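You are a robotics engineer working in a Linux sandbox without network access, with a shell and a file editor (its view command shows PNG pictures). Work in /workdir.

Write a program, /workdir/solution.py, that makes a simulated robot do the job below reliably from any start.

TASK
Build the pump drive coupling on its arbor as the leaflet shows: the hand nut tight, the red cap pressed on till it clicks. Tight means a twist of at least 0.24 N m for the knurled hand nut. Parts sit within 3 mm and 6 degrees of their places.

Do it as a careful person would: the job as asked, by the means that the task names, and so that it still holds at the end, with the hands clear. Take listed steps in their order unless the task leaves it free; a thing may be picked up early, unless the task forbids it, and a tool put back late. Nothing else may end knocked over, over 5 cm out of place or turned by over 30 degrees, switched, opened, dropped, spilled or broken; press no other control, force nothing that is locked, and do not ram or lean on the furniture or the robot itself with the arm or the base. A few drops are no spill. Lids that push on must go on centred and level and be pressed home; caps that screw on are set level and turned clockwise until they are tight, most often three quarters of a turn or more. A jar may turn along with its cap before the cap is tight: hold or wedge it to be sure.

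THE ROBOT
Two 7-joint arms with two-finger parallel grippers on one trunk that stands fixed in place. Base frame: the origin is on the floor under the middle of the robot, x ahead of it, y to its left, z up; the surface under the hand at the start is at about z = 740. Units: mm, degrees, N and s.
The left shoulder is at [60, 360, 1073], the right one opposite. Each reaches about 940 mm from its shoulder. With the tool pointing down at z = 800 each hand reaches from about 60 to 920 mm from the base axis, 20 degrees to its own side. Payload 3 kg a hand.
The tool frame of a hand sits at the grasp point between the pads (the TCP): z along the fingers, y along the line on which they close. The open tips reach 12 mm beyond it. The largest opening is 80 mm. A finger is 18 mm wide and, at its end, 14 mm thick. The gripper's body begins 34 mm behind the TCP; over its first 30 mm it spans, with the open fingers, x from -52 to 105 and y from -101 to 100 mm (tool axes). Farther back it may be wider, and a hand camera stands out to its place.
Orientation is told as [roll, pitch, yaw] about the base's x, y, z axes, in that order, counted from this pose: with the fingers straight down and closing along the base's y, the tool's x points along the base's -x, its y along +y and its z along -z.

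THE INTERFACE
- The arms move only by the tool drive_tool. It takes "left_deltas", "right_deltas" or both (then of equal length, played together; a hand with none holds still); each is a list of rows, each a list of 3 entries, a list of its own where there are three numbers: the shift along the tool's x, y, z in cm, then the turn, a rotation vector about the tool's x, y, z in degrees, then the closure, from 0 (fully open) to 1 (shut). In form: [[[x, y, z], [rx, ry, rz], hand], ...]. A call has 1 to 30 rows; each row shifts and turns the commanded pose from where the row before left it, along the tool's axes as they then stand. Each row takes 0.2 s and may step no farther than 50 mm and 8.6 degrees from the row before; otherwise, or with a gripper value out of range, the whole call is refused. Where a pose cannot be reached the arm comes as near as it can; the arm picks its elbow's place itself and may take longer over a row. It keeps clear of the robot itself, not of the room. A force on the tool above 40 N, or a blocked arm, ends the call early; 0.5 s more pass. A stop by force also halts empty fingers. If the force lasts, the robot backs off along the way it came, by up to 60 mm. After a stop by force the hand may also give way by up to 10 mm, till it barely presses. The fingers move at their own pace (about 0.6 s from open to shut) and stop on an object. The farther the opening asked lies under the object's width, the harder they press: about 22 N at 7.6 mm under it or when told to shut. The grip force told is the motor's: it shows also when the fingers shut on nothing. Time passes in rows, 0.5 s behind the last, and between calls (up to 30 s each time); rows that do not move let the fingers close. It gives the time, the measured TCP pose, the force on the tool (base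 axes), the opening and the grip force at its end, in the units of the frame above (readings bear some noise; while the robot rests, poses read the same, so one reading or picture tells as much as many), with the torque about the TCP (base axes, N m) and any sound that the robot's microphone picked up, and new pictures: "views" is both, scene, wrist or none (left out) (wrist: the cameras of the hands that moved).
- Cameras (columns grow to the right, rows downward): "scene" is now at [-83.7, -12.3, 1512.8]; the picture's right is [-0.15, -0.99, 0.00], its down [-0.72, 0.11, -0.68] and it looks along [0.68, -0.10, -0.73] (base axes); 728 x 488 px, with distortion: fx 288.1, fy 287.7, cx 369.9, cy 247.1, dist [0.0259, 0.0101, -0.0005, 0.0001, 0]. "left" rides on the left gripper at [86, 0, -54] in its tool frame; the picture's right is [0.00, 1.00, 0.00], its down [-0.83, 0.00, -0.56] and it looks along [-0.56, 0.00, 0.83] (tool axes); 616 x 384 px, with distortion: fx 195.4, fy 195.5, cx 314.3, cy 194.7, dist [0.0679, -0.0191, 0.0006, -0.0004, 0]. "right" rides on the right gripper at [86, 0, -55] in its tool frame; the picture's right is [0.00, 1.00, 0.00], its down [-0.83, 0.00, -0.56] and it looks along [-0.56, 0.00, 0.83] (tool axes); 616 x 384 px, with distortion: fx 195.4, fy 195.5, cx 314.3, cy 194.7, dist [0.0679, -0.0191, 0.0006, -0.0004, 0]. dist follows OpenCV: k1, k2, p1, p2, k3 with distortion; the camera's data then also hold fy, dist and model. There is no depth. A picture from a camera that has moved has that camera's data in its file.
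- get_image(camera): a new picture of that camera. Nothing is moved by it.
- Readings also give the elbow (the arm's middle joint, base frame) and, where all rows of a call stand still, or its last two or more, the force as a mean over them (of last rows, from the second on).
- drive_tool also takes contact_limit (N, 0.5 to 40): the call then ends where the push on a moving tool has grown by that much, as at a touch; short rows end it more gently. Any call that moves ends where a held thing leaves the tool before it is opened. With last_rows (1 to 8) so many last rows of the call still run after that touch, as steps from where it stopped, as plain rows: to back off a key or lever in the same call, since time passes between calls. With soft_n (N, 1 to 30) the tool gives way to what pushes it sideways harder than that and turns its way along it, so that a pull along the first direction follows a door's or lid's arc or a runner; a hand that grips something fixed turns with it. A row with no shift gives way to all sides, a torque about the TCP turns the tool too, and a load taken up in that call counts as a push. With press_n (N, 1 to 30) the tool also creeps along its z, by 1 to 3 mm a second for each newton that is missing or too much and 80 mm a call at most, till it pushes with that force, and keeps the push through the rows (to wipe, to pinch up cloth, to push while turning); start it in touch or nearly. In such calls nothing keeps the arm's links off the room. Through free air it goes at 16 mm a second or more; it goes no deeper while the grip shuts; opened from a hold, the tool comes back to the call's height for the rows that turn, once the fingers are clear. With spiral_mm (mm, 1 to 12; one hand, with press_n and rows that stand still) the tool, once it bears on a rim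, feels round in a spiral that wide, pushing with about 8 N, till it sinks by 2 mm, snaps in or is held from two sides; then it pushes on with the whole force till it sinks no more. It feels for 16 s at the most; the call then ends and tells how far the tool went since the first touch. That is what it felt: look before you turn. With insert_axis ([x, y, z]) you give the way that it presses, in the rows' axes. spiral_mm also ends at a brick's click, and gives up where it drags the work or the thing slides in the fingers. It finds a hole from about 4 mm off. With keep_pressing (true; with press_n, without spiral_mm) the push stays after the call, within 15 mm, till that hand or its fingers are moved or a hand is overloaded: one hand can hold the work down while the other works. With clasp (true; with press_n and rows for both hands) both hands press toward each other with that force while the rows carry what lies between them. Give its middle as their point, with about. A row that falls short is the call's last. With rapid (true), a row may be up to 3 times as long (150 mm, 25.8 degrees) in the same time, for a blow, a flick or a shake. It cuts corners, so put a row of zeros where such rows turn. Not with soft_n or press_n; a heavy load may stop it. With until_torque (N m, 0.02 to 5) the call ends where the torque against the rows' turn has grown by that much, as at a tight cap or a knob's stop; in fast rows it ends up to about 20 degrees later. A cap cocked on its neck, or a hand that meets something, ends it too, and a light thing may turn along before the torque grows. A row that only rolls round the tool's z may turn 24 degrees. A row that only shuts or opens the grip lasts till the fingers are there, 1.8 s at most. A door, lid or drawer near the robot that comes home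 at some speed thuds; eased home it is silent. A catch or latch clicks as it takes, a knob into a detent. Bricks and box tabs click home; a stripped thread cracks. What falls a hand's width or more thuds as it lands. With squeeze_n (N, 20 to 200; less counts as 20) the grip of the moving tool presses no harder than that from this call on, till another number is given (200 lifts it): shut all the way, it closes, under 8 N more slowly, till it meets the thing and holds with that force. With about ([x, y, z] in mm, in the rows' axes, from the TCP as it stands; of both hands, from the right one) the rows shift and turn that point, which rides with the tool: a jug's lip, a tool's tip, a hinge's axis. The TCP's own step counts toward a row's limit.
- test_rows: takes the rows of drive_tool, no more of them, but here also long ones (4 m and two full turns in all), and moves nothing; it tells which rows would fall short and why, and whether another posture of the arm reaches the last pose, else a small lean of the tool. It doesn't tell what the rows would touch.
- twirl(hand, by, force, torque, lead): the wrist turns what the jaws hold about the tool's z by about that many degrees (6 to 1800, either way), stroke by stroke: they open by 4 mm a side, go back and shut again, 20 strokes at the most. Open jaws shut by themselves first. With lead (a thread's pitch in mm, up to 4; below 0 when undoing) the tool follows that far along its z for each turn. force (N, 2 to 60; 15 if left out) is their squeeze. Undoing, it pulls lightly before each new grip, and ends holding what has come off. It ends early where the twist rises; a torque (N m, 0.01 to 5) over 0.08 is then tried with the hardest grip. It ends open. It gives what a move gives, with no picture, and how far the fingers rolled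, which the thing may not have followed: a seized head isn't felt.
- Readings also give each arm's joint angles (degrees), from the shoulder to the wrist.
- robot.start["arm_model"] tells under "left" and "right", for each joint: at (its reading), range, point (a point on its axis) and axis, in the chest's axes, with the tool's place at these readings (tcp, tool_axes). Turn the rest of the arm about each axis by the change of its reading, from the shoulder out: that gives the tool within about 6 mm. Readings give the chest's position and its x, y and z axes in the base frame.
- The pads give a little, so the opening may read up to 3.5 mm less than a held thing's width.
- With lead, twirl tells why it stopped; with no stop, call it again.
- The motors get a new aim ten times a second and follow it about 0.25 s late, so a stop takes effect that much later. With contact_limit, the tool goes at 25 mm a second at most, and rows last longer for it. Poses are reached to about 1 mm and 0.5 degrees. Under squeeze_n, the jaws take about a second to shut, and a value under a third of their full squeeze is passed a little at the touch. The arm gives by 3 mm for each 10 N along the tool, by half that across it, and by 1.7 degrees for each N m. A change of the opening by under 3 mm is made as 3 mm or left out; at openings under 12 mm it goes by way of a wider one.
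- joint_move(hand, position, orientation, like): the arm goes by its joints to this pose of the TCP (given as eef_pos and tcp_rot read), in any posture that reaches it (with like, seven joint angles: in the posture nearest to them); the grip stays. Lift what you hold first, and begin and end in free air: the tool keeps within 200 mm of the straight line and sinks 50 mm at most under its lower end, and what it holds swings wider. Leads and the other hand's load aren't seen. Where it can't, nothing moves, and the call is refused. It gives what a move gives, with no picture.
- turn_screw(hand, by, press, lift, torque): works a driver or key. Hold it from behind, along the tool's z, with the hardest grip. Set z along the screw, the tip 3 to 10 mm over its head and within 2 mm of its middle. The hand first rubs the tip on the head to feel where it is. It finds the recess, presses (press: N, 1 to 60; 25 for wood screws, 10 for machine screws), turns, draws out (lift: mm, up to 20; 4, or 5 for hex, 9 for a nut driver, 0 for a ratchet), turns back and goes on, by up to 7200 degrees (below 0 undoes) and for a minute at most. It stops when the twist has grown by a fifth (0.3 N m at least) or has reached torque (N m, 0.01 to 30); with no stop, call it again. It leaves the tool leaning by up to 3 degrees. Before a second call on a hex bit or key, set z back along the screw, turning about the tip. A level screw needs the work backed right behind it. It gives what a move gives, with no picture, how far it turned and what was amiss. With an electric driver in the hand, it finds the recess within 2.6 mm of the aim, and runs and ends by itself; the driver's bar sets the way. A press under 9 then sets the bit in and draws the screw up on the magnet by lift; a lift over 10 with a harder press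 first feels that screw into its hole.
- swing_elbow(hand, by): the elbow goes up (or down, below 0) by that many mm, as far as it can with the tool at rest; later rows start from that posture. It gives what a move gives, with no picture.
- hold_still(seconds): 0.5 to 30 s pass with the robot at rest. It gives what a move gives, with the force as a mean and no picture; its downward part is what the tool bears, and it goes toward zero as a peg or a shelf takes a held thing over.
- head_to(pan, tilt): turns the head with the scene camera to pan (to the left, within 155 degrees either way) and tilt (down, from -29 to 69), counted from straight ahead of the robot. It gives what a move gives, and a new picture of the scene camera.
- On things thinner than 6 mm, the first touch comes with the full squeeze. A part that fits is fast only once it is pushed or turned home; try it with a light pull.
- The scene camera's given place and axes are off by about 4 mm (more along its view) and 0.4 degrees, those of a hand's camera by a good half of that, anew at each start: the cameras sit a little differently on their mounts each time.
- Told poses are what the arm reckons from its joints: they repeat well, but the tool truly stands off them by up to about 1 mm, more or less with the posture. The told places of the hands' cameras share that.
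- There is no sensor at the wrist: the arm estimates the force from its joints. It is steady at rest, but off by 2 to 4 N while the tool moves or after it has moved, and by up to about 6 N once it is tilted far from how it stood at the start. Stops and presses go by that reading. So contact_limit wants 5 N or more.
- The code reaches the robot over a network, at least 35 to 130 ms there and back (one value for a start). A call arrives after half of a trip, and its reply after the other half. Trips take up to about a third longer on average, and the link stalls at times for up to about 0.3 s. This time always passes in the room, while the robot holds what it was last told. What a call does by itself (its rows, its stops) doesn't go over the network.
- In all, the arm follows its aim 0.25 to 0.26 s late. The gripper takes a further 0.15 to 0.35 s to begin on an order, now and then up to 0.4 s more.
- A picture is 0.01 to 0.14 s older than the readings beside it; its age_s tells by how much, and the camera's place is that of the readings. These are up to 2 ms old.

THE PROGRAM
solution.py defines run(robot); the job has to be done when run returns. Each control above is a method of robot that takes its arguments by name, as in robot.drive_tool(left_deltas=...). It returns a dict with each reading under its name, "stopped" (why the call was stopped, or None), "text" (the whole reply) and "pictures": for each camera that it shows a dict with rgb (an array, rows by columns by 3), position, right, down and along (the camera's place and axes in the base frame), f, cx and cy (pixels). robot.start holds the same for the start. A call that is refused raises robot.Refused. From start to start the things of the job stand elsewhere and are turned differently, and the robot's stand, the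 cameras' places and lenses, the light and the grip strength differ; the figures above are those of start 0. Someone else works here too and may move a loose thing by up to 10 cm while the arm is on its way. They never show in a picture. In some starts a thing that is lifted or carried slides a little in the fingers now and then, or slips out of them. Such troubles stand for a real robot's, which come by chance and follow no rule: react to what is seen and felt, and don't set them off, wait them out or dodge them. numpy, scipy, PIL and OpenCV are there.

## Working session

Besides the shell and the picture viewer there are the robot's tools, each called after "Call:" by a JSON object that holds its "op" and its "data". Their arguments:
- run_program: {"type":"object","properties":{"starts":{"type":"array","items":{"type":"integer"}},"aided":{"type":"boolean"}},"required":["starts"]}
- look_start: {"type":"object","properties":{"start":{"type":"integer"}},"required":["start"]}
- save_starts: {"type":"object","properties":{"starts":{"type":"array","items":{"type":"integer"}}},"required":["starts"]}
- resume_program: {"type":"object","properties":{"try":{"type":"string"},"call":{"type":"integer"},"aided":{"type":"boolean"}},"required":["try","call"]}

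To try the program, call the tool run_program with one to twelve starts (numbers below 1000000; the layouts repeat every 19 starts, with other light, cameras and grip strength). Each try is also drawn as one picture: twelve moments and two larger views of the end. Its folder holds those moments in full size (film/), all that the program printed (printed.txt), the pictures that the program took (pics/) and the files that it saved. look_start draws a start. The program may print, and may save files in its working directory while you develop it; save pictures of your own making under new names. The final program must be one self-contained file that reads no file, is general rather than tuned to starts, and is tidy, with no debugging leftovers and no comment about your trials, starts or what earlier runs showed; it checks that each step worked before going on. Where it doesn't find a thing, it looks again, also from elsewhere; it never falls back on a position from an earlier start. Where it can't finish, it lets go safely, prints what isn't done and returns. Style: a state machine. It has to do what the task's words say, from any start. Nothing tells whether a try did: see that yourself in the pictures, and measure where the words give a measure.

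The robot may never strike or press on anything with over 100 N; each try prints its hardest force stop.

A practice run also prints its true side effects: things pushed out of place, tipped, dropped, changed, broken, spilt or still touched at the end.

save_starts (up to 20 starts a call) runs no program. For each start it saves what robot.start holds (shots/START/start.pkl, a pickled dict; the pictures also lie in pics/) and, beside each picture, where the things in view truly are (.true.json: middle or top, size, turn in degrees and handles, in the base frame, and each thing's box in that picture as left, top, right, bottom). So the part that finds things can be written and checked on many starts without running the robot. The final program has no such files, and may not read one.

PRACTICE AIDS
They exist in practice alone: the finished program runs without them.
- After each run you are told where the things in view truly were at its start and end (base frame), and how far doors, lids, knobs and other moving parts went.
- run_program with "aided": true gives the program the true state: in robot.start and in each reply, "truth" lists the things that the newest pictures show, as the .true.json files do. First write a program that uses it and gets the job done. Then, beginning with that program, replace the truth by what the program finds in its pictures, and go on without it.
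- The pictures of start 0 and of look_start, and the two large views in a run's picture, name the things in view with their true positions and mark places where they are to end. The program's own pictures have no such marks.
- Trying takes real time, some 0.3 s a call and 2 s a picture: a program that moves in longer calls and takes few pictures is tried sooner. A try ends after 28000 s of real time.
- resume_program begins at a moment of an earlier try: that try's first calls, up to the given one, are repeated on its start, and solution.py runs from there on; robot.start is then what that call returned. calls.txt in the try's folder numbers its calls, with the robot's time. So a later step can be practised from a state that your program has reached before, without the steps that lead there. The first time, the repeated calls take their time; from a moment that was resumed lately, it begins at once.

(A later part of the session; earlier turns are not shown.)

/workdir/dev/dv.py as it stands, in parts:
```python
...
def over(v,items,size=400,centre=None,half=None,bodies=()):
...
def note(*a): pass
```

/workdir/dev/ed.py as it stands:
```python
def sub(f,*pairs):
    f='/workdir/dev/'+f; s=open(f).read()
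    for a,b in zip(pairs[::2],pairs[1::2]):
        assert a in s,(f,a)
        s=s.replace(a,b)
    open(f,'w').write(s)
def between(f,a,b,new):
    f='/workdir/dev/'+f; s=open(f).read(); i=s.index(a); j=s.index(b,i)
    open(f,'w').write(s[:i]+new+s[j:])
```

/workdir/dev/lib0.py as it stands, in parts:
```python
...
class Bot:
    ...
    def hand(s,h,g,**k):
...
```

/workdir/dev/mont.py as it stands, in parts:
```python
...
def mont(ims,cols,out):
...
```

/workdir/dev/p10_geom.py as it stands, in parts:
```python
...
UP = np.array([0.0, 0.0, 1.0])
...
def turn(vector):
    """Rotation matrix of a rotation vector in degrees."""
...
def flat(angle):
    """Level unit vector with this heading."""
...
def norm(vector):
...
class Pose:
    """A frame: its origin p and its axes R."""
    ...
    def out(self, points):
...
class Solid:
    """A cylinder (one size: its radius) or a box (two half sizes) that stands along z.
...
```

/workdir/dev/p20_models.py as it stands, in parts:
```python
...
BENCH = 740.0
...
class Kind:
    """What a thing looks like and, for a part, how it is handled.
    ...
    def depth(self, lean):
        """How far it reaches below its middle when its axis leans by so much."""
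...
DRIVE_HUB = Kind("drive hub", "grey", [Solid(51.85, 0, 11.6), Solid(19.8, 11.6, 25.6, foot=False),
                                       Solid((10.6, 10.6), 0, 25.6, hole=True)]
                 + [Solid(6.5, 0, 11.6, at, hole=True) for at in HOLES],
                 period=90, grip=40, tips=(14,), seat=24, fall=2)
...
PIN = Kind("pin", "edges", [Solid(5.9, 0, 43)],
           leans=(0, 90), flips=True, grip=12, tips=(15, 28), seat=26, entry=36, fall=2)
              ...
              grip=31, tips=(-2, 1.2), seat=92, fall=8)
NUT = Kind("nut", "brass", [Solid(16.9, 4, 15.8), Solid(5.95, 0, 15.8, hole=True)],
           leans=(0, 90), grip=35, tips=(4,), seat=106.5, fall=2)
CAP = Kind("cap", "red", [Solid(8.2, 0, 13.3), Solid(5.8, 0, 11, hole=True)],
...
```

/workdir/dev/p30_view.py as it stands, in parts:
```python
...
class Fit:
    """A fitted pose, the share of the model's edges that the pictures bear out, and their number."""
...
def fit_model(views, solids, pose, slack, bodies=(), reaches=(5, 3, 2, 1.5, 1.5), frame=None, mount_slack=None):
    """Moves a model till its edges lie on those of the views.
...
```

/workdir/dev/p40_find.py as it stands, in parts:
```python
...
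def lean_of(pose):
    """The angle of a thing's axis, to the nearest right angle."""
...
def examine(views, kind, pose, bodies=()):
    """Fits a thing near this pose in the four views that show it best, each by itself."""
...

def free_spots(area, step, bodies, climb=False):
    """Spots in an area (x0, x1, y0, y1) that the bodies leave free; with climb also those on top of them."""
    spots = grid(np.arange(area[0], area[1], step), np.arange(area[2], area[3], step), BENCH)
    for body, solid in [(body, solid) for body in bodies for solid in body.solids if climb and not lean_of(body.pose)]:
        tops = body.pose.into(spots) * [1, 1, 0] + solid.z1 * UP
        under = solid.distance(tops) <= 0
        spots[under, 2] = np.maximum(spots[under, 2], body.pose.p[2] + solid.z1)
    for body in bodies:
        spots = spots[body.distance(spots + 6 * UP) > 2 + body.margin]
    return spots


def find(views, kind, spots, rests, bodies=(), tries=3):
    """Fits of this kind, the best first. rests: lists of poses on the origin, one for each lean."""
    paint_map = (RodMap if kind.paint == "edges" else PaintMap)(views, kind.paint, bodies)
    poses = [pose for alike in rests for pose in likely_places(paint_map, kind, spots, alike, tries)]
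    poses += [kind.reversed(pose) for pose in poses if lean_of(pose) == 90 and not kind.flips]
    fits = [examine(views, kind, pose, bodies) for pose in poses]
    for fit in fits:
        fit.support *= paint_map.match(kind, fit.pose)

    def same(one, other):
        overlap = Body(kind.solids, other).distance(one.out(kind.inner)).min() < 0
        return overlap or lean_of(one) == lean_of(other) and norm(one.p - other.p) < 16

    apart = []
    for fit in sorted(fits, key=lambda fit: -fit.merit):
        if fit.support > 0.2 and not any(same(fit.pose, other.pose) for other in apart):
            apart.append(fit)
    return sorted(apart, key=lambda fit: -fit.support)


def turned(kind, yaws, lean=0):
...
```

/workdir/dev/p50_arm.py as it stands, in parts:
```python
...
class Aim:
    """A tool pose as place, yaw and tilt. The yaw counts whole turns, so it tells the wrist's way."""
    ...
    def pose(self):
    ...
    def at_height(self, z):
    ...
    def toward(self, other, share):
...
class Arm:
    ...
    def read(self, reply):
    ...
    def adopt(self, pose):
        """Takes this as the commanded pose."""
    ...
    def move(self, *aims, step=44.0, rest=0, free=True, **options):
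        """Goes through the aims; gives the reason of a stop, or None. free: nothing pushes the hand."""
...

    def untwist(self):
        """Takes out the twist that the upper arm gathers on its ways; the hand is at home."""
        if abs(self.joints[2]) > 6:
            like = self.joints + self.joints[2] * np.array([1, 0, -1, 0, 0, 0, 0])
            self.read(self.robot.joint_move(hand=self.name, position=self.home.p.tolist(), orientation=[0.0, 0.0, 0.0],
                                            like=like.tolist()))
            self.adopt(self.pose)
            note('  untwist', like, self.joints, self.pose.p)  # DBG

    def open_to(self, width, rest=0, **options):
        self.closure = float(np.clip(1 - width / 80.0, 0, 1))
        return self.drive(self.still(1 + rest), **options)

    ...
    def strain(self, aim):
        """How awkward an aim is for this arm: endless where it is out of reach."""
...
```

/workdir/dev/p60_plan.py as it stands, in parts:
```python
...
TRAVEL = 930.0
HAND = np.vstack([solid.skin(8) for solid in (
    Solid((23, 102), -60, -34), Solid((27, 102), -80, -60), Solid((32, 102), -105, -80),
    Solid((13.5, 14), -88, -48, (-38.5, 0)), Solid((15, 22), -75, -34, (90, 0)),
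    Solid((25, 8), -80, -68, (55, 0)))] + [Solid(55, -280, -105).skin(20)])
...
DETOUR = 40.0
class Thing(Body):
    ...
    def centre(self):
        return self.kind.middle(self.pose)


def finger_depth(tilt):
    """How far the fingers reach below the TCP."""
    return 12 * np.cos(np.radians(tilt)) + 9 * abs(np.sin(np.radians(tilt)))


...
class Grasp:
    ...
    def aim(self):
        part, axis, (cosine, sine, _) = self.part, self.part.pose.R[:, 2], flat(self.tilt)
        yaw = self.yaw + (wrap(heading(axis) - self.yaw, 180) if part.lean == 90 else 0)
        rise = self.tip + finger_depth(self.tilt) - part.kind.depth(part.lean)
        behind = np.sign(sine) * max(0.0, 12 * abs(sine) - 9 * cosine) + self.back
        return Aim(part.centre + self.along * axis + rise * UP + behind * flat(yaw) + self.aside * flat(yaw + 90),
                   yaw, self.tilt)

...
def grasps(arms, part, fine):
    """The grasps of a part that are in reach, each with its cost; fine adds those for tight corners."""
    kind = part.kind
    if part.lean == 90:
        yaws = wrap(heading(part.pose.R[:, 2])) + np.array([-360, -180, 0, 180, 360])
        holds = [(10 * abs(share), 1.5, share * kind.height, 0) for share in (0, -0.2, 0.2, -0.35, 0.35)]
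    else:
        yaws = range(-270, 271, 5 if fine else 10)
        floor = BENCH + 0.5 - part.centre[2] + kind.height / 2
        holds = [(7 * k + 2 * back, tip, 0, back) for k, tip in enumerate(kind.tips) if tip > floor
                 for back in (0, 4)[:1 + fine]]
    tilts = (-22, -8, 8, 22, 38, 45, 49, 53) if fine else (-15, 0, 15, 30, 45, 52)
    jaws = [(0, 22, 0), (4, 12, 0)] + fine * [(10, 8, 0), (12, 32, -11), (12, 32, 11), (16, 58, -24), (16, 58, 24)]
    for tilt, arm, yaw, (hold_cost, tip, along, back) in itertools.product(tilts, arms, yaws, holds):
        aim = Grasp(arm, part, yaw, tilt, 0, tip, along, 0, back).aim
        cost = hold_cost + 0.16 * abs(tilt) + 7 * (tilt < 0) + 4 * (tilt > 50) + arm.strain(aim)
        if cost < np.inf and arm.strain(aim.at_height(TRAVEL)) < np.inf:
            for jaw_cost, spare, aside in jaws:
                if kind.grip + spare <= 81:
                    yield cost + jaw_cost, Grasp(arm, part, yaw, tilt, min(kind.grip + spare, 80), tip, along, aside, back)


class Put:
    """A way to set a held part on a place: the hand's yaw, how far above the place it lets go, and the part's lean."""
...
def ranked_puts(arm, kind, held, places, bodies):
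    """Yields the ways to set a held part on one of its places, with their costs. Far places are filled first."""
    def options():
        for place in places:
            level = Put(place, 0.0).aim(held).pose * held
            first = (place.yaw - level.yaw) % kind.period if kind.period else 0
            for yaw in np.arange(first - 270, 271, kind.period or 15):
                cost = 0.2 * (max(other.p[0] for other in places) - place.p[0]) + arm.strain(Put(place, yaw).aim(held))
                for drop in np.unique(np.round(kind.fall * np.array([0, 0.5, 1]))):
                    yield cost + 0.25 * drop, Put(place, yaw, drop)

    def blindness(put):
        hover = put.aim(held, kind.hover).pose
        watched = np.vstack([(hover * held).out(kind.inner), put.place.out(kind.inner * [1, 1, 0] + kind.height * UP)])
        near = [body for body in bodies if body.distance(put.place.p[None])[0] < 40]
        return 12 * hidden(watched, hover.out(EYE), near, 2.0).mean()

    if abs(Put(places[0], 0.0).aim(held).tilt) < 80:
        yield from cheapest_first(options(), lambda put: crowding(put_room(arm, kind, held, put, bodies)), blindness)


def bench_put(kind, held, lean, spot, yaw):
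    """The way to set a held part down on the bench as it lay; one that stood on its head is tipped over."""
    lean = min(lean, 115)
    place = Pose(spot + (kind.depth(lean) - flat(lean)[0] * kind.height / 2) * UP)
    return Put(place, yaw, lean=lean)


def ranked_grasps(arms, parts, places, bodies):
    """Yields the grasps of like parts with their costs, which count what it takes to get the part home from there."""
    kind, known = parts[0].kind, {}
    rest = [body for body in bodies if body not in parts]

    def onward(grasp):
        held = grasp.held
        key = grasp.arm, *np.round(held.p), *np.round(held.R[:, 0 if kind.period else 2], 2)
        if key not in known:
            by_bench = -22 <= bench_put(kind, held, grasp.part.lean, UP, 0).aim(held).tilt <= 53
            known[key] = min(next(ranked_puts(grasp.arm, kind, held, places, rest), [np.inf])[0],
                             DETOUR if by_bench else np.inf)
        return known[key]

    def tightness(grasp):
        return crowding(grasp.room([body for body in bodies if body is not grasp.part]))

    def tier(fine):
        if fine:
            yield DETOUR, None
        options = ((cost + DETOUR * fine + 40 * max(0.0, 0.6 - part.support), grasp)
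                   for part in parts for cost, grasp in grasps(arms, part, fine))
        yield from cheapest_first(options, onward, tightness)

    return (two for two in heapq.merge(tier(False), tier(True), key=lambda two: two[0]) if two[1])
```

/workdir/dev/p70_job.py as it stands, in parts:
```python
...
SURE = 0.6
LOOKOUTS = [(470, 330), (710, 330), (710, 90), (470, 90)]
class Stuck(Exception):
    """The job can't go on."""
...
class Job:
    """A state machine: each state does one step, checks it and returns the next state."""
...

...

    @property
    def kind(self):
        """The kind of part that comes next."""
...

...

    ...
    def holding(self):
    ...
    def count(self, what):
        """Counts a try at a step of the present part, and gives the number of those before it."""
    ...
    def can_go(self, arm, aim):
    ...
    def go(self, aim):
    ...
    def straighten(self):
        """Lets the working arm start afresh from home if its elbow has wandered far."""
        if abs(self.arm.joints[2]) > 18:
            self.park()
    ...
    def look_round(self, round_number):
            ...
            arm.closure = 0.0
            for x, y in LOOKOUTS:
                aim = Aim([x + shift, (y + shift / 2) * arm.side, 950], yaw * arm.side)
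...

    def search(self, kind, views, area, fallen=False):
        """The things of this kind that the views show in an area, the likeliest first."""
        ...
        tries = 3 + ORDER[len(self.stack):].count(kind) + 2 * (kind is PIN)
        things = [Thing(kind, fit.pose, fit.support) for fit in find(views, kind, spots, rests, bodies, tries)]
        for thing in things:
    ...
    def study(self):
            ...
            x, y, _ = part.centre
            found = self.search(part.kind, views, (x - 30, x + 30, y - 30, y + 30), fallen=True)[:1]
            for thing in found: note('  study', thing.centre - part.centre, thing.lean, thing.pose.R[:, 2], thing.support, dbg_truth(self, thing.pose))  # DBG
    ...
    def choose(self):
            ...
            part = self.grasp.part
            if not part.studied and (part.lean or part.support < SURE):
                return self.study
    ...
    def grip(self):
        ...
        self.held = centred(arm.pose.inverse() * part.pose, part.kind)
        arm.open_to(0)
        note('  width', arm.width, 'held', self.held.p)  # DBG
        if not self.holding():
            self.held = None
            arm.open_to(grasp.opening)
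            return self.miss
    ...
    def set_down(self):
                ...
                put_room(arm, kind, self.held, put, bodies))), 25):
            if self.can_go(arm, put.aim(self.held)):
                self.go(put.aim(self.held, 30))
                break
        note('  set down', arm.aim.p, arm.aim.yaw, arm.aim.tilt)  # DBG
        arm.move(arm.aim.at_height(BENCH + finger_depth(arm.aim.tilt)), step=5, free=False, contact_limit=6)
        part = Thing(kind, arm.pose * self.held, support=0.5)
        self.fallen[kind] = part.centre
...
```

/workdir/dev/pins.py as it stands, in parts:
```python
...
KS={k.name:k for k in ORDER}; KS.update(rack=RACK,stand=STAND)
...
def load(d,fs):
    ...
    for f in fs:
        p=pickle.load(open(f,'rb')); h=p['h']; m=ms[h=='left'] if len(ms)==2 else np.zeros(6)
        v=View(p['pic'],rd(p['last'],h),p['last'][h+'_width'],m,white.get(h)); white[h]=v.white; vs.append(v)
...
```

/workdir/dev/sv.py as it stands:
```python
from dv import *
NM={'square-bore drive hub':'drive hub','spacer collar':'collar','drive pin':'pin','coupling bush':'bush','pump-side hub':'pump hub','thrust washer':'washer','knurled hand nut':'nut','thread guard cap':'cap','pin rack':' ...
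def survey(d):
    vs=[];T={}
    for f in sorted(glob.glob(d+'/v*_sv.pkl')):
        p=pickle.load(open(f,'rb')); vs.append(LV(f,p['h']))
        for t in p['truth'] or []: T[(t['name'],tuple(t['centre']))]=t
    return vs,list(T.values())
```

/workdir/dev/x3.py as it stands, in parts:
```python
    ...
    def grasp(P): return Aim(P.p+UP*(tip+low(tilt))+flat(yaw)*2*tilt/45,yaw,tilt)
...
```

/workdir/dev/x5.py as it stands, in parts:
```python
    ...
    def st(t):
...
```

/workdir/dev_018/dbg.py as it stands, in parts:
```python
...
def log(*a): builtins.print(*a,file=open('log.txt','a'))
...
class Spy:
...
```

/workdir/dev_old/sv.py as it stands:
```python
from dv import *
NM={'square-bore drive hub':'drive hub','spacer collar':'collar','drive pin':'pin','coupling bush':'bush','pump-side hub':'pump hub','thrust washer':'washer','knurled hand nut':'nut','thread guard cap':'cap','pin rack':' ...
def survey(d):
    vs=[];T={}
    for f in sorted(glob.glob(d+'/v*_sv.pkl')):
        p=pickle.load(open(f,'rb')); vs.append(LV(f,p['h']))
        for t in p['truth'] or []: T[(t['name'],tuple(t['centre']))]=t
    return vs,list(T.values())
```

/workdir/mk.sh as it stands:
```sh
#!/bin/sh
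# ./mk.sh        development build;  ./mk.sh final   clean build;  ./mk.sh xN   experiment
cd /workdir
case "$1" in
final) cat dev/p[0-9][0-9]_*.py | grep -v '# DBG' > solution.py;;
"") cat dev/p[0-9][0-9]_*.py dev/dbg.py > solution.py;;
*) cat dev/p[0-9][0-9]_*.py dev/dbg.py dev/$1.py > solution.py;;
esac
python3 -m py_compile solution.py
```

```bash
cd /workdir/dev; python3 - <<'E'
from ed import *
sub('p20_models.py','''NUT = Kind("nut", "brass", [Solid(16.9, 4, 15.8), Solid(5.95, 0, 15.8, hole=True)],
           leans=(0, 90),''','''NUT = Kind("nut", "brass", [Solid(16.9, 4, 15.8), Solid(10.9, 0, 4), Solid(5.95, 0, 15.8, hole=True)],
           leans=(0, 90, 180),''')
between('p50_arm.py','    def untwist','    def open_to','''    def untwist(self):
        """Takes out the twist that the upper arm gathers on its ways; the hand is at home."""
        for _ in range(3):
            if abs(self.joints[2]) > 24:
                like = self.joints + self.joints[2] * np.array([1, 0, -1, 0, 0, 0, 0])
                self.read(self.robot.joint_move(hand=self.name, position=self.home.p.tolist(),
                                                orientation=[0.0, 0.0, 0.0], like=like.tolist()))
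                self.adopt(self.pose)
                note('  untwist', self.joints)  # DBG

''')
between('p60_plan.py','def bench_put','def ranked_grasps','''def bench_put(kind, held, lean, spot, yaw):
    """The way to set a held part on the bench so that it settles a quarter turn nearer to upright, or else as it lay."""
    tipping = np.degrees(np.arctan2(kind.radius, kind.height / 2))
    nearer = lean - 90 + np.array([0, 0.3, 0.55]) * (tipping if lean == 90 else 90 - tipping)
    for angle in [*nearer[nearer >= 0], lean]:
        put = Put(Pose(spot + (kind.depth(angle) - flat(angle)[0] * kind.height / 2) * UP), yaw, lean=angle)
        aim = put.aim(held)
        lowest = min(aim.pose.out(HAND)[:, 2].min() - 4.5, aim.p[2] - finger_depth(aim.tilt) - 1)
        put.drop = max(0.0, BENCH - lowest)
        if put.drop < 4:
            break
    return put


''')
sub('p60_plan.py','''            by_bench = -22 <= bench_put(kind, held, grasp.part.lean, UP, 0).aim(held).tilt <= 53
            known[key] = min(next(ranked_puts(grasp.arm, kind, held, places, rest), [np.inf])[0],
                             DETOUR if by_bench else np.inf)
''','''            lean = grasp.part.lean
            by_bench = DETOUR * (2 if 0 < lean == bench_put(kind, held, lean, BENCH * UP, 0).lean else 1)
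            known[key] = min(next(ranked_puts(grasp.arm, kind, held, places, rest), [np.inf])[0], by_bench)
''','.aim(held).tilt) < 80:','.aim(held).tilt) < 58:')
sub('p70_job.py','abs(self.arm.joints[2]) > 18','abs(self.arm.joints[2]) > 40',
'for x, y in LOOKOUTS:','for x, y in LOOKOUTS[::(-1) ** round_number]:',
'''            if not part.studied and (part.lean or part.support < SURE):''','''            if not part.studied and (part.lean or part.support < SURE or self.kind in self.fallen and not part.kind.flips):''',
'''            if self.can_go(arm, put.aim(self.held)):
                self.go(put.aim(self.held, 30))
                break
        note('  set down', arm.aim.p, arm.aim.yaw, arm.aim.tilt)  # DBG
        arm.move(arm.aim.at_height(BENCH + finger_depth(arm.aim.tilt)), step=5, free=False, contact_limit=6)
''','''            if self.can_go(arm, put.aim(self.held, put.drop)):
                self.go(put.aim(self.held, 30))
                low = put.aim(self.held, put.drop - 0.5)
                break
        else:
            low = arm.aim.at_height(BENCH + finger_depth(arm.aim.tilt))
        note('  set down', low.p, low.yaw, low.tilt)  # DBG
        arm.move(low, step=5, free=False, contact_limit=7)
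''','''        arm.open_to(0)
        room = max''','''        arm.open_to(0)
        if not self.holding():
            arm.open_to(NUT.grip + 14)
            raise Stuck("the nut does not sit on its thread")
        room = max''')
E
export OMP_NUM_THREADS=1; (timeout 500 python3 t13.py 16 pin collar nut > /tmp/a.txt &) ; timeout 500 python3 t13.py 16 bush cap; sleep 20; cat /tmp/a.txt
```

```text
bush 450 0 r45 c20>-45 c7 | r45 c20>-45 c7 | r45 c20>-45 c7 | r45 c20>-45 c7 | r45 c20>-45 c7 | r45 c20>-45 c7
bush 480 -200 r45 c19>-45 c7 | r45 c19>-45 c7 | r45 c19>-45 c7 | r45 c19>-45 c7 | r45 c19>-45 c7 | r45 c20>-45 c7
bush 480 200 r45 c25>-45 c7 | r45 c26>-45 c7 | r45 c25>-45 c7 | l52 c47>-38 c18 | r45 c27>-45 c7 | r45 c21>-45 c7
bush 760 -200 r-15 c51>stage | r45 c25>-45 c7 | r-15 c50>stage | r45 c24>-45 c7 | r45 c20>-45 c7 | r45 c32>-45 c7
cap 450 0 l45 c21>-45 c8 | r45 c22>-45 c9 | r45 c22>-45 c9 | l45 c33>-45 c8 | l45 c21>-45 c8 | l45 c21>-45 c8
cap 480 -200 r45 c21>-45 c9 | r45 c21>-45 c9 | r45 c21>-45 c9 | r45 c24>-45 c9 | l45 c28>-45 c8 | r45 c23>-45 c9
cap 480 200 l45 c20>-45 c8 | l45 c22>-45 c8 | r45 c29>-45 c9 | l45 c23>-45 c8 | l45 c20>-45 c8 | l45 c20>-45 c8
cap 760 -200 r-15 c56>stage | r0 c80>stage | r45 c21>-45 c9 | r-15 c51>stage | r-15 c50>stage | r45 c29>-45 c9
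pin 450 0 r45 c18>-45 c6 | r45 c17>-45 c6 | r45 c17>-45 c6 | r45 c17>-45 c6 | r45 c17>-45 c6 | r45 c17>-45 c6
pin 480 -200 r45 c17>-45 c6 | r45 c16>-45 c6 | r45 c16>-45 c6 | r45 c16>-45 c6 | r45 c16>-45 c6 | r45 c17>-45 c6
pin 480 200 r45 c22>-45 c4 | r45 c23>-45 c6 | r45 c22>-45 c6 | l45 c31>-45 c19 | r45 c24>-45 c4 | r45 c18>-45 c6
pin 760 -200 r-15 c53>stage | r45 c22>-45 c6 | r-15 c52>stage | r45 c21>-45 c6 | r45 c17>-45 c6 | r45 c29>-45 c4
collar 450 0 l45 c24>-45 c14 | l45 c23>-45 c14 | l45 c23>-45 c14 | l45 c23>-45 c14 | l45 c23>-45 c14 | l45 c23>-45 c14
collar 480 -200 r45 c24>-45 c15 | r45 c24>-45 c15 | r45 c24>-45 c15 | r45 c24>-45 c15 | r45 c24>-45 c15 | r45 c24>-45 c15
collar 480 200 l45 c22>-45 c14 | l45 c23>-45 c14 | l45 c22>-45 c14 | l45 c22>-45 c14 | l45 c22>-45 c14 | l45 c22>-45 c14
collar 760 -200 r0 c42>stage | r45 c29>-45 c15 | r-15 c50>stage | r45 c28>-45 c15 | r45 c24>-45 c15 | r45 c37>-45 c15
nut 450 0 l45 c13>-45 c3 | r45 c13>-45 c4 | r45 c13>-45 c4 | l45 c25>-45 c3 | l45 c12>-45 c3 | l45 c12>-45 c3
nut 480 -200 r45 c13>-45 c4 | r45 c12>-45 c4 | r45 c13>-45 c4 | r45 c16>-45 c4 | l45 c19>-45 c3 | r45 c15>-45 c4
nut 480 200 l45 c12>-45 c3 | l45 c14>-45 c3 | r45 c20>-45 c4 | l45 c15>-45 c3 | l45 c12>-45 c3 | l45 c12>-45 c3
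```

```bash
cd /workdir; cat > dev/x6.py <<'E'

class DropJob(Job):
    def carry(self):
        if self.holding() and self.count('dropped')==0 and len(self.stack) in DROPS:
            a=self.arm; f=RNG.uniform(0,0.7)
            a.move(a.aim.at_height(TRAVEL))
            end=Aim(self.arbor.pose.p,a.aim.yaw,a.aim.tilt).at_height(TRAVEL); mid=a.aim.toward(end,f); mid.tilt+=RNG.uniform(0,25)*(mid.tilt<30)
            a.move(mid); a.closure=0.0; a.move(mid.toward(end,0.25),step=15,rest=3); log('   DROP (test) at',mid.p)
            return self.lost
        return Job.carry(self)
def run(robot):
    global RNG,DROPS
    RNG=np.random.default_rng(int(abs(robot.start['left_eef_pos'][0])*10))
    DROPS={0,1,2,4,6,9,10,11,12,13}
    DropJob(Spy(robot)).run()
E
./mk.sh x6
```

```text
(no output)
```

Call:
{"op": "run_program", "data": {"starts": [1,2], "aided": true}}

```text
start 1: the program ran to its end; ended at 1113 s after 480 calls; force stops 0; side effects: none; picture: runs/025_start1/film.png
truly, at the start (base frame, mm): drive pin middle [668.0, 287.0, 762.0], turned 124.0 degrees; coupling bush middle [602.0, -383.0, 757.0], turned 82.0 degrees; drive pin middle [727.0, 101.0, 762.0], turned 77.0 degrees; coupling bush middle [765.0, 42.0, 757.0], turned 19.0 degrees; drive pin middle [391.0, 250.0, 762.0], turned 34.0 degrees; coupling bush middle [596.0, -103.0, 757.0], turned 10.0 degrees; drive pin middle [797.0, 278.0, 762.0], turned -138.0 degrees; coupling bush middle [720.0, -79.0, 757.0], turned -109.0 degrees; square-bore drive hub middle [523.0, 192.0, 753.0], turned -150.0 degrees; spacer collar middle [514.0, -18.0, 745.0], turned -149.0 degrees; pump-side hub middle [713.0, -210.0, 756.0], turned 161.0 degrees; thrust washer middle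 [487.0, -248.0, 754.0], turned -95.0 degrees; knurled hand nut middle [494.0, -135.0, 748.0], turned -141.0 degrees; thread guard cap middle [626.0, 216.0, 747.0], turned -179.0 degrees; pin rack middle [725.0, 290.0, 750.0], turned -90.0 degrees; washer stand middle [487.0, -248.0, 746.0], turned -95.0 degrees
truly, at the end (base frame, mm): drive pin middle [668.0, 287.0, 762.0], turned 124.0 degrees; coupling bush middle [602.0, -383.0, 757.0], turned 82.0 degrees; drive pin middle [727.0, 101.0, 762.0], turned 77.0 degrees; coupling bush middle [765.0, 42.0, 757.0], turned 19.0 degrees; drive pin middle [391.0, 250.0, 762.0], turned 34.0 degrees; coupling bush middle [596.0, -103.0, 757.0], turned 10.0 degrees; drive pin middle [797.0, 278.0, 762.0], turned -138.0 degrees; coupling bush middle [720.0, -79.0, 757.0], turned -109.0 degrees; square-bore drive hub middle [549.0, 157.0, 758.0], turned -150.0 degrees; spacer collar middle [514.0, -18.0, 745.0], turned -149.0 degrees; pump-side hub middle [713.0, -210.0, 756.0], turned 161.0 degrees; thrust washer middle [487.0, -248.0, 754.0], turned -95.0 degrees; knurled hand nut middle [494.0, -135.0, 748.0], turned -141.0 degrees; thread guard cap middle [626.0, 216.0, 747.0], turned -179.0 degrees
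Not done: drive hub, collar, pin, pin, pin, pin, bush, bush, bush, bush, pump hub, washer, nut, cap (8 tries to find the part where a hand can take it failed).

start 2: the program ran to its end; ended at 1224 s after 495 calls; force stops 0; side effects: none; picture: runs/025_start2/film.png
truly, at the start (base frame, mm): drive pin middle [757.0, 47.0, 762.0], turned 89.0 degrees; coupling bush middle [680.0, -341.0, 757.0], turned -133.0 degrees; drive pin middle [756.0, 13.0, 762.0], turned -37.0 degrees; coupling bush middle [573.0, -290.0, 757.0], turned -111.0 degrees; drive pin middle [570.0, 137.0, 762.0], turned 133.0 degrees; coupling bush middle [789.0, -252.0, 757.0], turned 0.0 degrees; drive pin middle [788.0, 124.0, 762.0], turned -86.0 degrees; coupling bush middle [783.0, -379.0, 757.0], turned -70.0 degrees; square-bore drive hub middle [836.0, 267.0, 753.0], turned -60.0 degrees; spacer collar middle [590.0, 83.0, 745.0], turned -165.0 degrees; pump-side hub middle [428.0, -91.0, 756.0], turned -134.0 degrees; thrust washer middle [501.0, -370.0, 754.0], turned -60.0 degrees; knurled hand nut middle [658.0, -278.0, 748.0], turned 156.0 degrees; thread guard cap middle [454.0, 85.0, 747.0], turned 34.0 degrees; washer stand middle [501.0, -370.0, 746.0], turned -60.0 degrees; pin rack middle [725.0, 190.0, 750.0], turned -90.0 degrees
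truly, at the end (base frame, mm): drive pin middle [793.0, -8.0, 746.0], turned 179.0 degrees; coupling bush middle [680.0, -341.0, 757.0], turned -133.0 degrees; drive pin middle [756.0, 13.0, 762.0], turned -37.0 degrees; coupling bush middle [573.0, -290.0, 757.0], turned -111.0 degrees; drive pin middle [570.0, 137.0, 762.0], turned 133.0 degrees; coupling bush middle [789.0, -252.0, 757.0], turned 0.0 degrees; drive pin middle [788.0, 124.0, 762.0], turned -86.0 degrees; coupling bush middle [783.0, -379.0, 757.0], turned -70.0 degrees; square-bore drive hub middle [725.0, 74.0, 765.0], turned -51.0 degrees; spacer collar middle [590.0, 83.0, 745.0], turned -165.0 degrees; pump-side hub middle [428.0, -91.0, 756.0], turned -134.0 degrees; thrust washer middle [501.0, -370.0, 754.0], turned -60.0 degrees; knurled hand nut middle [658.0, -278.0, 748.0], turned 156.0 degrees; thread guard cap middle [454.0, 85.0, 747.0], turned 34.0 degrees
Not done: drive hub, collar, pin, pin, pin, pin, bush, bush, bush, bush, pump hub, washer, nut, cap (8 tries to find the part where a hand can take it failed).
```

```bash
cd /workdir; for s in 1 2; do grep -v "pic\|stock \(pin\|bush\|leaf\|wash\|cap\|nut\|coll\|pump\)\|   nb" runs/025_start$s/log.txt | cut -c1-200 | sed -n 1,50p; done
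```

```text
STATE find_arbor drive hub 0.0
STATE calibrate drive hub 35.0
  calib [635.26  34.57 739.94] -0.04 0.84 [ 0.11 -1.49 -1.37 -0.05  0.15  0.11]
  calib [635.21  36.65 739.93] 0.02 0.78 [ 1.26 -0.12 -0.25 -0.41 -0.01 -0.02]
STATE take_stock drive hub 69.3
   stock drive hub [523.13 191.9  739.96] 30 0.81 err [ 0.1 -0.1 -0.2] tilt 0 yaw -0.1
STATE choose drive hub 69.3
  grasp left [523.49 189.81 768.81] -80.0 45 o 62 tip 14 0 0 0 cost 12.78 q3 20.5
STATE approach drive hub 57.4
  close [0.15 0.37 0.26] 29.93 0.87 251 err [-0.2 -0.1 -0. ] tilt 0 yaw -0.1
STATE grip drive hub 97.2
  width 39.4 held [-19.01  -0.    21.37]
STATE carry drive hub 102.2
   DROP at [565.1, 131.2, 929.4] [598.5, -369.4, 1280.5]
   [46] heard: thud
   DROP (test) at [542.61 162.88 930.  ]
STATE lost drive hub 106.9
STATE survey drive hub 108.0
STATE take_stock drive hub 137.0
   stock drive hub [551.22 158.41 740.04] 32 0.51 err [ 2.2  1.4 -5.2] tilt 6 yaw 1.5
   TILTED {'name': 'square-bore drive hub', 'centre': [549.0, 157.0, 758.0], 'size': [104.0, 104.0, 26.0], 'yaw': -150.0, 'tilt': 6, 'foot_top_z': [739.0, 777.0]}
STATE choose drive hub 137.0
STATE study drive hub 137.0
  study [-2.71 -2.23  0.03] 0 [0. 0. 1.] 0.4 err [-0.5 -0.8 -5.1] tilt 6 yaw -2.3
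STATE choose drive hub 182.0
STATE survey drive hub 182.0
STATE take_stock drive hub 270.7
   stock drive hub [551.04 156.7  739.97] 32 0.19 err [ 2.  -0.3 -5.2] tilt 6 yaw 1.8
   TILTED {'name': 'square-bore drive hub', 'centre': [549.0, 157.0, 758.0], 'size': [104.0, 104.0, 26.0], 'yaw': -150.0, 'tilt': 6, 'foot_top_z': [739.0, 777.0]}
STATE choose drive hub 270.7
STATE study drive hub 270.7
  study [-3.86 -5.07  0.04] 0 [0. 0. 1.] 0.14 err [-1.8 -5.4 -5.2] tilt 6 yaw 2.3
STATE choose drive hub 314.2
STATE survey drive hub 314.2
  untwist [-7.  -2.2  5.7 90.4  0.3 91.7 -1.3]
STATE take_stock drive hub 403.6
   stock drive hub [551.04 156.56 739.98] 32 0.1 err [ 2.  -0.4 -5.2] tilt 6 yaw 1.9
   TILTED {'name': 'square-bore drive hub', 'centre': [549.0, 157.0, 758.0], 'size': [104.0, 104.0, 26.0], 'yaw': -150.0, 'tilt': 6, 'foot_top_z': [739.0, 777.0]}
STATE choose drive hub 403.6
STATE study drive hub 403.6
  study [-4.4  -4.35  0.04] 0 [0. 0. 1.] 0.07 err [-2.4 -4.8 -5.2] tilt 6 yaw 2.8
STATE choose drive hub 445.8
STATE survey drive hub 445.8
STATE take_stock drive hub 533.6
   stock drive hub [550.84 156.69 739.99] 31 0.05 err [ 1.8 -0.3 -5.2] tilt 6 yaw 1.4
   TILTED {'name': 'square-bore drive hub', 'centre': [549.0, 157.0, 758.0], 'size': [104.0, 104.0, 26.0], 'yaw': -150.0, 'tilt': 6, 'foot_top_z': [739.0, 777.0]}
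STATE choose drive hub 533.6
STATE study drive hub 533.6
  study [-3.74 -4.62  0.04] 0 [0. 0. 1.] 0.03 err [-1.9 -4.9 -5.2] tilt 6 yaw 2.2
STATE choose drive hub 579.1
STATE find_arbor drive hub 0.0
STATE calibrate drive hub 34.0
  calib [635.61 -65.   739.55] 0.14 0.87 [ 1.01 -1.2  -5.    0.12  0.2   0.12]
  calib [634.51 -64.65 739.51] -0.29 0.88 [-2.05 -0.77 -1.26 -0.13 -0.05  0.  ]
STATE take_stock drive hub 67.9
   stock drive hub [834.96 266.17 739.9 ] 29 0.85 err [-1.  -0.8 -0.3] tilt 0 yaw -0.5
STATE choose drive hub 67.9
  grasp left [832.87 265.8  768.75] -170.0 45 o 62 tip 14 0 0 0 cost 18.19 q3 17.8
STATE approach drive hub 56.5
  close [0.17 0.3  0.61] 30.2 0.9 245 err [1.1 0.7 0.3] tilt 0 yaw 0.2
STATE grip drive hub 97.0
  width 39.7 held [-19.16  -0.    21.45]
STATE carry drive hub 102.0
   DROP (test) at [740.24 109.4  930.  ]
STATE lost drive hub 107.6
STATE survey drive hub 108.8
STATE take_stock drive hub 140.4
   stock drive hub [731.05  76.73 739.99] 38 0.33 err [  6.1   2.7 -12.2] tilt 14 yaw -0.6
   TILTED {'name': 'drive pin', 'centre': [793.0, -8.0, 746.0], 'size': [12.0, 12.0, 44.0], 'yaw': 179.0, 'tilt': 90, 'foot_top_z': [738.0, 754.0]}
   TILTED {'name': 'square-bore drive hub', 'centre': [725.0, 74.0, 765.0], 'size': [104.0, 104.0, 26.0], 'yaw': -51.0, 'tilt': 14, 'foot_top_z': [735.0, 795.0]}
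STATE choose drive hub 140.4
STATE study drive hub 140.4
  untwist [-10.   -1.9   8.7  89.9   0.4  92.2  -1.3]
  study [-7.66 -1.34  0.02] 0 [0. 0. 1.] 0.36 err [ -1.6   1.4 -12.2] tilt 14 yaw 1.3
STATE choose drive hub 186.5
STATE survey drive hub 186.5
  untwist [-4.2 -2.1  3.  90.3  0.2 91.7 -1. ]
STATE take_stock drive hub 274.1
   stock drive hub [726.74  75.3  739.96] 35 0.16 err [  1.7   1.3 -12.2] tilt 14 yaw -3.7
   TILTED {'name': 'drive pin', 'centre': [793.0, -8.0, 746.0], 'size': [12.0, 12.0, 44.0], 'yaw': 179.0, 'tilt': 90, 'foot_top_z': [738.0, 754.0]}
   TILTED {'name': 'square-bore drive hub', 'centre': [725.0, 74.0, 765.0], 'size': [104.0, 104.0, 26.0], 'yaw': -51.0, 'tilt': 14, 'foot_top_z': [735.0, 795.0]}
STATE choose drive hub 274.1
STATE study drive hub 274.1
  study [-7.65  0.57  0.03] 0 [0. 0. 1.] 0.24 err [ -5.9   1.9 -12.2] tilt 14 yaw -0.5
STATE choose drive hub 332.1
STATE survey drive hub 332.1
  untwist [ 23.1  -2.3 -23.4  90.2  -1.1  91.8  -0.3]
  untwist [-9.2 -2.2  7.8 90.3  0.5 91.7 -1.3]
STATE take_stock drive hub 421.9
   stock drive hub [726.25  75.46 739.98] 36 0.08 err [  1.2   1.5 -12.2] tilt 14 yaw -3.3
   TILTED {'name': 'drive pin', 'centre': [793.0, -8.0, 746.0], 'size': [12.0, 12.0, 44.0], 'yaw': 179.0, 'tilt': 90, 'foot_top_z': [738.0, 754.0]}
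   TILTED {'name': 'square-bore drive hub', 'centre': [725.0, 74.0, 765.0], 'size': [104.0, 104.0, 26.0], 'yaw': -51.0, 'tilt': 14, 'foot_top_z': [735.0, 795.0]}
STATE choose drive hub 421.9
STATE study drive hub 421.9
  study [0.87 0.17 0.  ] 0 [0. 0. 1.] 0.08 err [  2.1   1.6 -12.2] tilt 14 yaw -7.0
STATE choose drive hub 480.0
STATE survey drive hub 480.0
  untwist [ 13.4  -2.3 -14.   90.4  -0.6  91.8  -0.7]
  untwist [-5.  -2.   3.8 90.1  0.2 92.  -1.2]
STATE take_stock drive hub 569.9
```

```bash
cd /workdir/dev; python3 - <<'E'
from ed import *
sub('p40_find.py','''def free_spots(''','''def fit_propped(views, kind, pose, bodies):
    """Fits a thing near this pose that may lean on something."""
    fits = []
    for bearing, angle in [(0, 0), *itertools.product(range(0, 360, 60), (12, 28))]:
        axes = turn(angle * flat(bearing)) @ pose.R
        middle = kind.middle(pose) + (kind.depth(np.degrees(np.arccos(axes[2, 2].clip(-1, 1)))) - kind.depth(lean_of(pose))) * UP
        fits.append(fit_model(views, kind.solids, Pose(middle - kind.height / 2 * axes[:, 2], axes), [4, 4, 4, 8, 8, 8],
                              bodies, (7, 5, 4, 3, 2, 1.5), Pose(middle)))
    fit = examine(views, kind, max(fits, key=lambda fit: fit.count * (fit.support - 0.2)).pose, bodies)
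    return Fit(fit.pose, 0.9 * fit.support, fit.count)


def free_spots(''','def find(views, kind, spots, rests, bodies=(), tries=3):','def find(views, kind, spots, rests, bodies=(), tries=3, propped=False):',
'''    for fit in fits:
        fit.support *= paint_map.match''','''    if propped and max((fit.support for fit in fits), default=1) < 0.7:
        fits += [fit_propped(views, kind, fit.pose, bodies) for fit in sorted(fits, key=lambda fit: -fit.support)[:3]]
    for fit in fits:
        fit.support *= paint_map.match''')
sub('p60_plan.py','''        return self.kind.middle(self.pose)
''','''        return self.kind.middle(self.pose)

    def askew(self):
        """The small turn, in radians, by which it is off standing or lying level."""
        x, y, z = self.pose.R[:, 2]
        return np.array([y, -x, 0]) * z / np.hypot(x, y) if abs(z) < 0.707 else np.array([-y, x, 0]) * np.sign(z)
''')
between('p60_plan.py','        return Aim(part.centre + self.along','    @property\n    def held','''        x, y, z = rise * UP + behind * flat(yaw) + self.aside * flat(yaw + 90)
        a, b, _ = part.askew()
        return Aim(part.centre + self.along * axis + [x + b * z, y - a * z, z + a * y - b * x],
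                   yaw, self.tilt + np.degrees(flat(yaw + 90) @ [a, b, 0]))

''')
sub('p60_plan.py','''        holds = [(10 * abs(share), 1.5, share * kind.height, 0) for share in (0, -0.2, 0.2, -0.35, 0.35)]
''','''        holds = [(10 * abs(share) + 10 * k, tip, share * kind.height, 0) for share in (0, -0.2, 0.2, -0.35, 0.35)
                 for k, tip in enumerate((1.5, 0.6 * kind.radius))]
''','''        cost = hold_cost + 0.16 * abs(tilt) + 7 * (tilt < 0) + 4 * (tilt > 50) + arm.strain(aim)
        if cost < np.inf and''','''        skew = abs(part.pose.R[:, 2] @ flat(aim.yaw + 90)) * kind.radius
        cost = hold_cost + 0.16 * abs(tilt) + 7 * (tilt < 0) + 4 * (tilt > 50) + skew ** 2 + arm.strain(aim)
        if cost < np.inf and skew < 6 and''')
sub('p70_job.py','def search(self, kind, views, area, fallen=False):','def search(self, kind, views, area, fallen=False, propped=False):','find(views, kind, spots, rests, bodies, tries)]','find(views, kind, spots, rests, bodies, tries, propped)]','y + 30), fallen=True)','y + 30), fallen=True, propped=True)')
E
cat > st.py <<'E'
"""offline test of study rounds: st.py runglob"""
from pins import *
import re,time
def studies(d):
    out=[];cur=None
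    for l in open(d+'/log.txt'):
        if l.startswith('STATE'):
            cur=None
            if l.split()[1]=='study': cur=(' '.join(l.split()[2:-1]),[]); out.append(cur)
        elif cur and l.startswith('   pic'): cur[1].append(glob.glob(d+'/v%03d_*'%int(l.split()[1]))[0])
    return [o for o in out if o[1]]
def ang(p): return np.degrees(np.arccos(np.clip(p.R[2,2],-1,1)))
if __name__=='__main__':
  for d in sorted(glob.glob('../runs/'+sys.argv[1])):
    for name,fs in studies(d)[:int(sys.argv[2])]:
        vs,A,B,loose=load(d,fs); kind=KS[name]; t0=time.time()
        B=B+loose; mid=np.mean([v.hand.p for v in vs],0)
        tg=min([b for b in B if getattr(b,'kind',0) is kind and hasattr(b,'t')],key=lambda b:norm((b.t['centre']-mid)[:2])-100*(b.t['tilt']>3)); B.remove(tg); c=np.array(tg.t['centre'])
        B=[b for b in B if not hasattr(b,'t') or b.t['tilt']<3]
        rests=[turned(kind,range(0,180,10 if kind is PIN else 15) if lean==90 else [0],lean) for lean in kind.leans]
        r=find(vs,kind,free_spots((c[0]-27,c[0]+33,c[1]-32,c[1]+28),3,B,True),rests,B,5,True)
        print(d[8:],name,len(vs),'true tilt',tg.t['tilt'],[(np.round(kind.middle(x.pose)-c,1).tolist(),round(ang(x.pose)),round(x.support,2),x.count) for x in r[:2]],round(time.time()-t0),flush=True)
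E
OMP_NUM_THREADS=1 python3 st.py '025*' 3
```

```text
025_start1 drive hub 4 true tilt 6 [([0.4, -0.1, 3.2], 6, np.float64(0.61), 1123)] 6
025_start1 drive hub 4 true tilt 6 [([0.3, -0.2, 3.1], 6, np.float64(0.63), 1123)] 6
025_start1 drive hub 4 true tilt 6 [([0.4, -0.2, 3.1], 6, np.float64(0.61), 1117)] 6
025_start2 drive hub 4 true tilt 14 [([-2.4, -0.8, -1.3], 11, np.float64(0.36), 1088)] 6
025_start2 drive hub 4 true tilt 14 [([1.1, -0.1, -2.3], 11, np.float64(0.33), 1087)] 6
025_start2 drive hub 4 true tilt 14 [([0.4, 0.0, -2.0], 11, np.float64(0.37), 1097)] 6
```

```bash
cd /workdir/dev; python3 - <<'E'
from ed import *
sub('pins.py',"m=ms[h=='left'] if","m=ms[(h=='left')==(int(d.split('/')[-1][:3])<20)] if")
E
OMP_NUM_THREADS=1 python3 st.py '025*' 2; python3 - <<'E'
from st import *
d='../runs/025_start2'; name,fs=studies(d)[0]; vs,A,B,loose=load(d,fs); kind=DRIVE_HUB; c=[725,74,765]
B=[b for b in B+loose if getattr(b,'kind',0) is not kind and (not hasattr(b,'t') or b.t['tilt']<3)]
r=find(vs,kind,free_spots((c[0]-27,c[0]+33,c[1]-32,c[1]+28),3,B,True),[turned(kind,[0])],B,5,True)
mont([over(v,[(kind.solids,r[0].pose)],bodies=B) for v in vs],2,'/tmp/a.png')
E
```

```text
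025_start1 drive hub 4 true tilt 6 [([0.4, -0.1, 0.1], 6, np.float64(0.73), 1097)] 7
025_start1 drive hub 4 true tilt 6 [([0.3, -0.1, 0.0], 6, np.float64(0.73), 1098)] 7
025_start2 drive hub 4 true tilt 14 [([0.0, 0.1, -0.8], 14, np.float64(0.77), 1106)] 4
025_start2 drive hub 4 true tilt 14 [([-0.3, 0.1, -1.2], 14, np.float64(0.76), 1105)] 6
```

View /tmp/a.png

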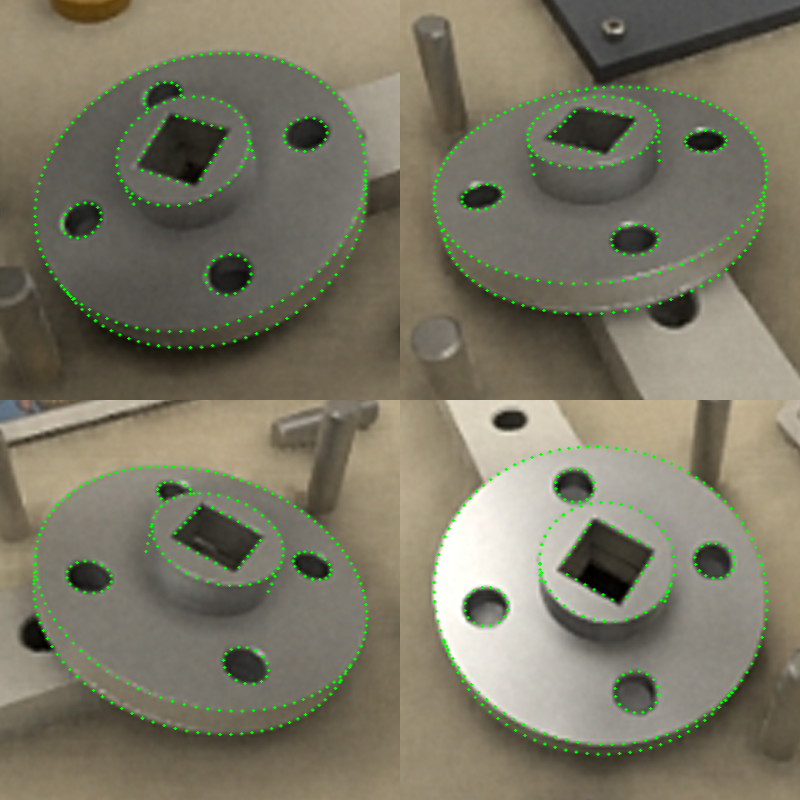

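```bash
cd /workdir; ./mk.sh x6
```

```text
(no output)
```

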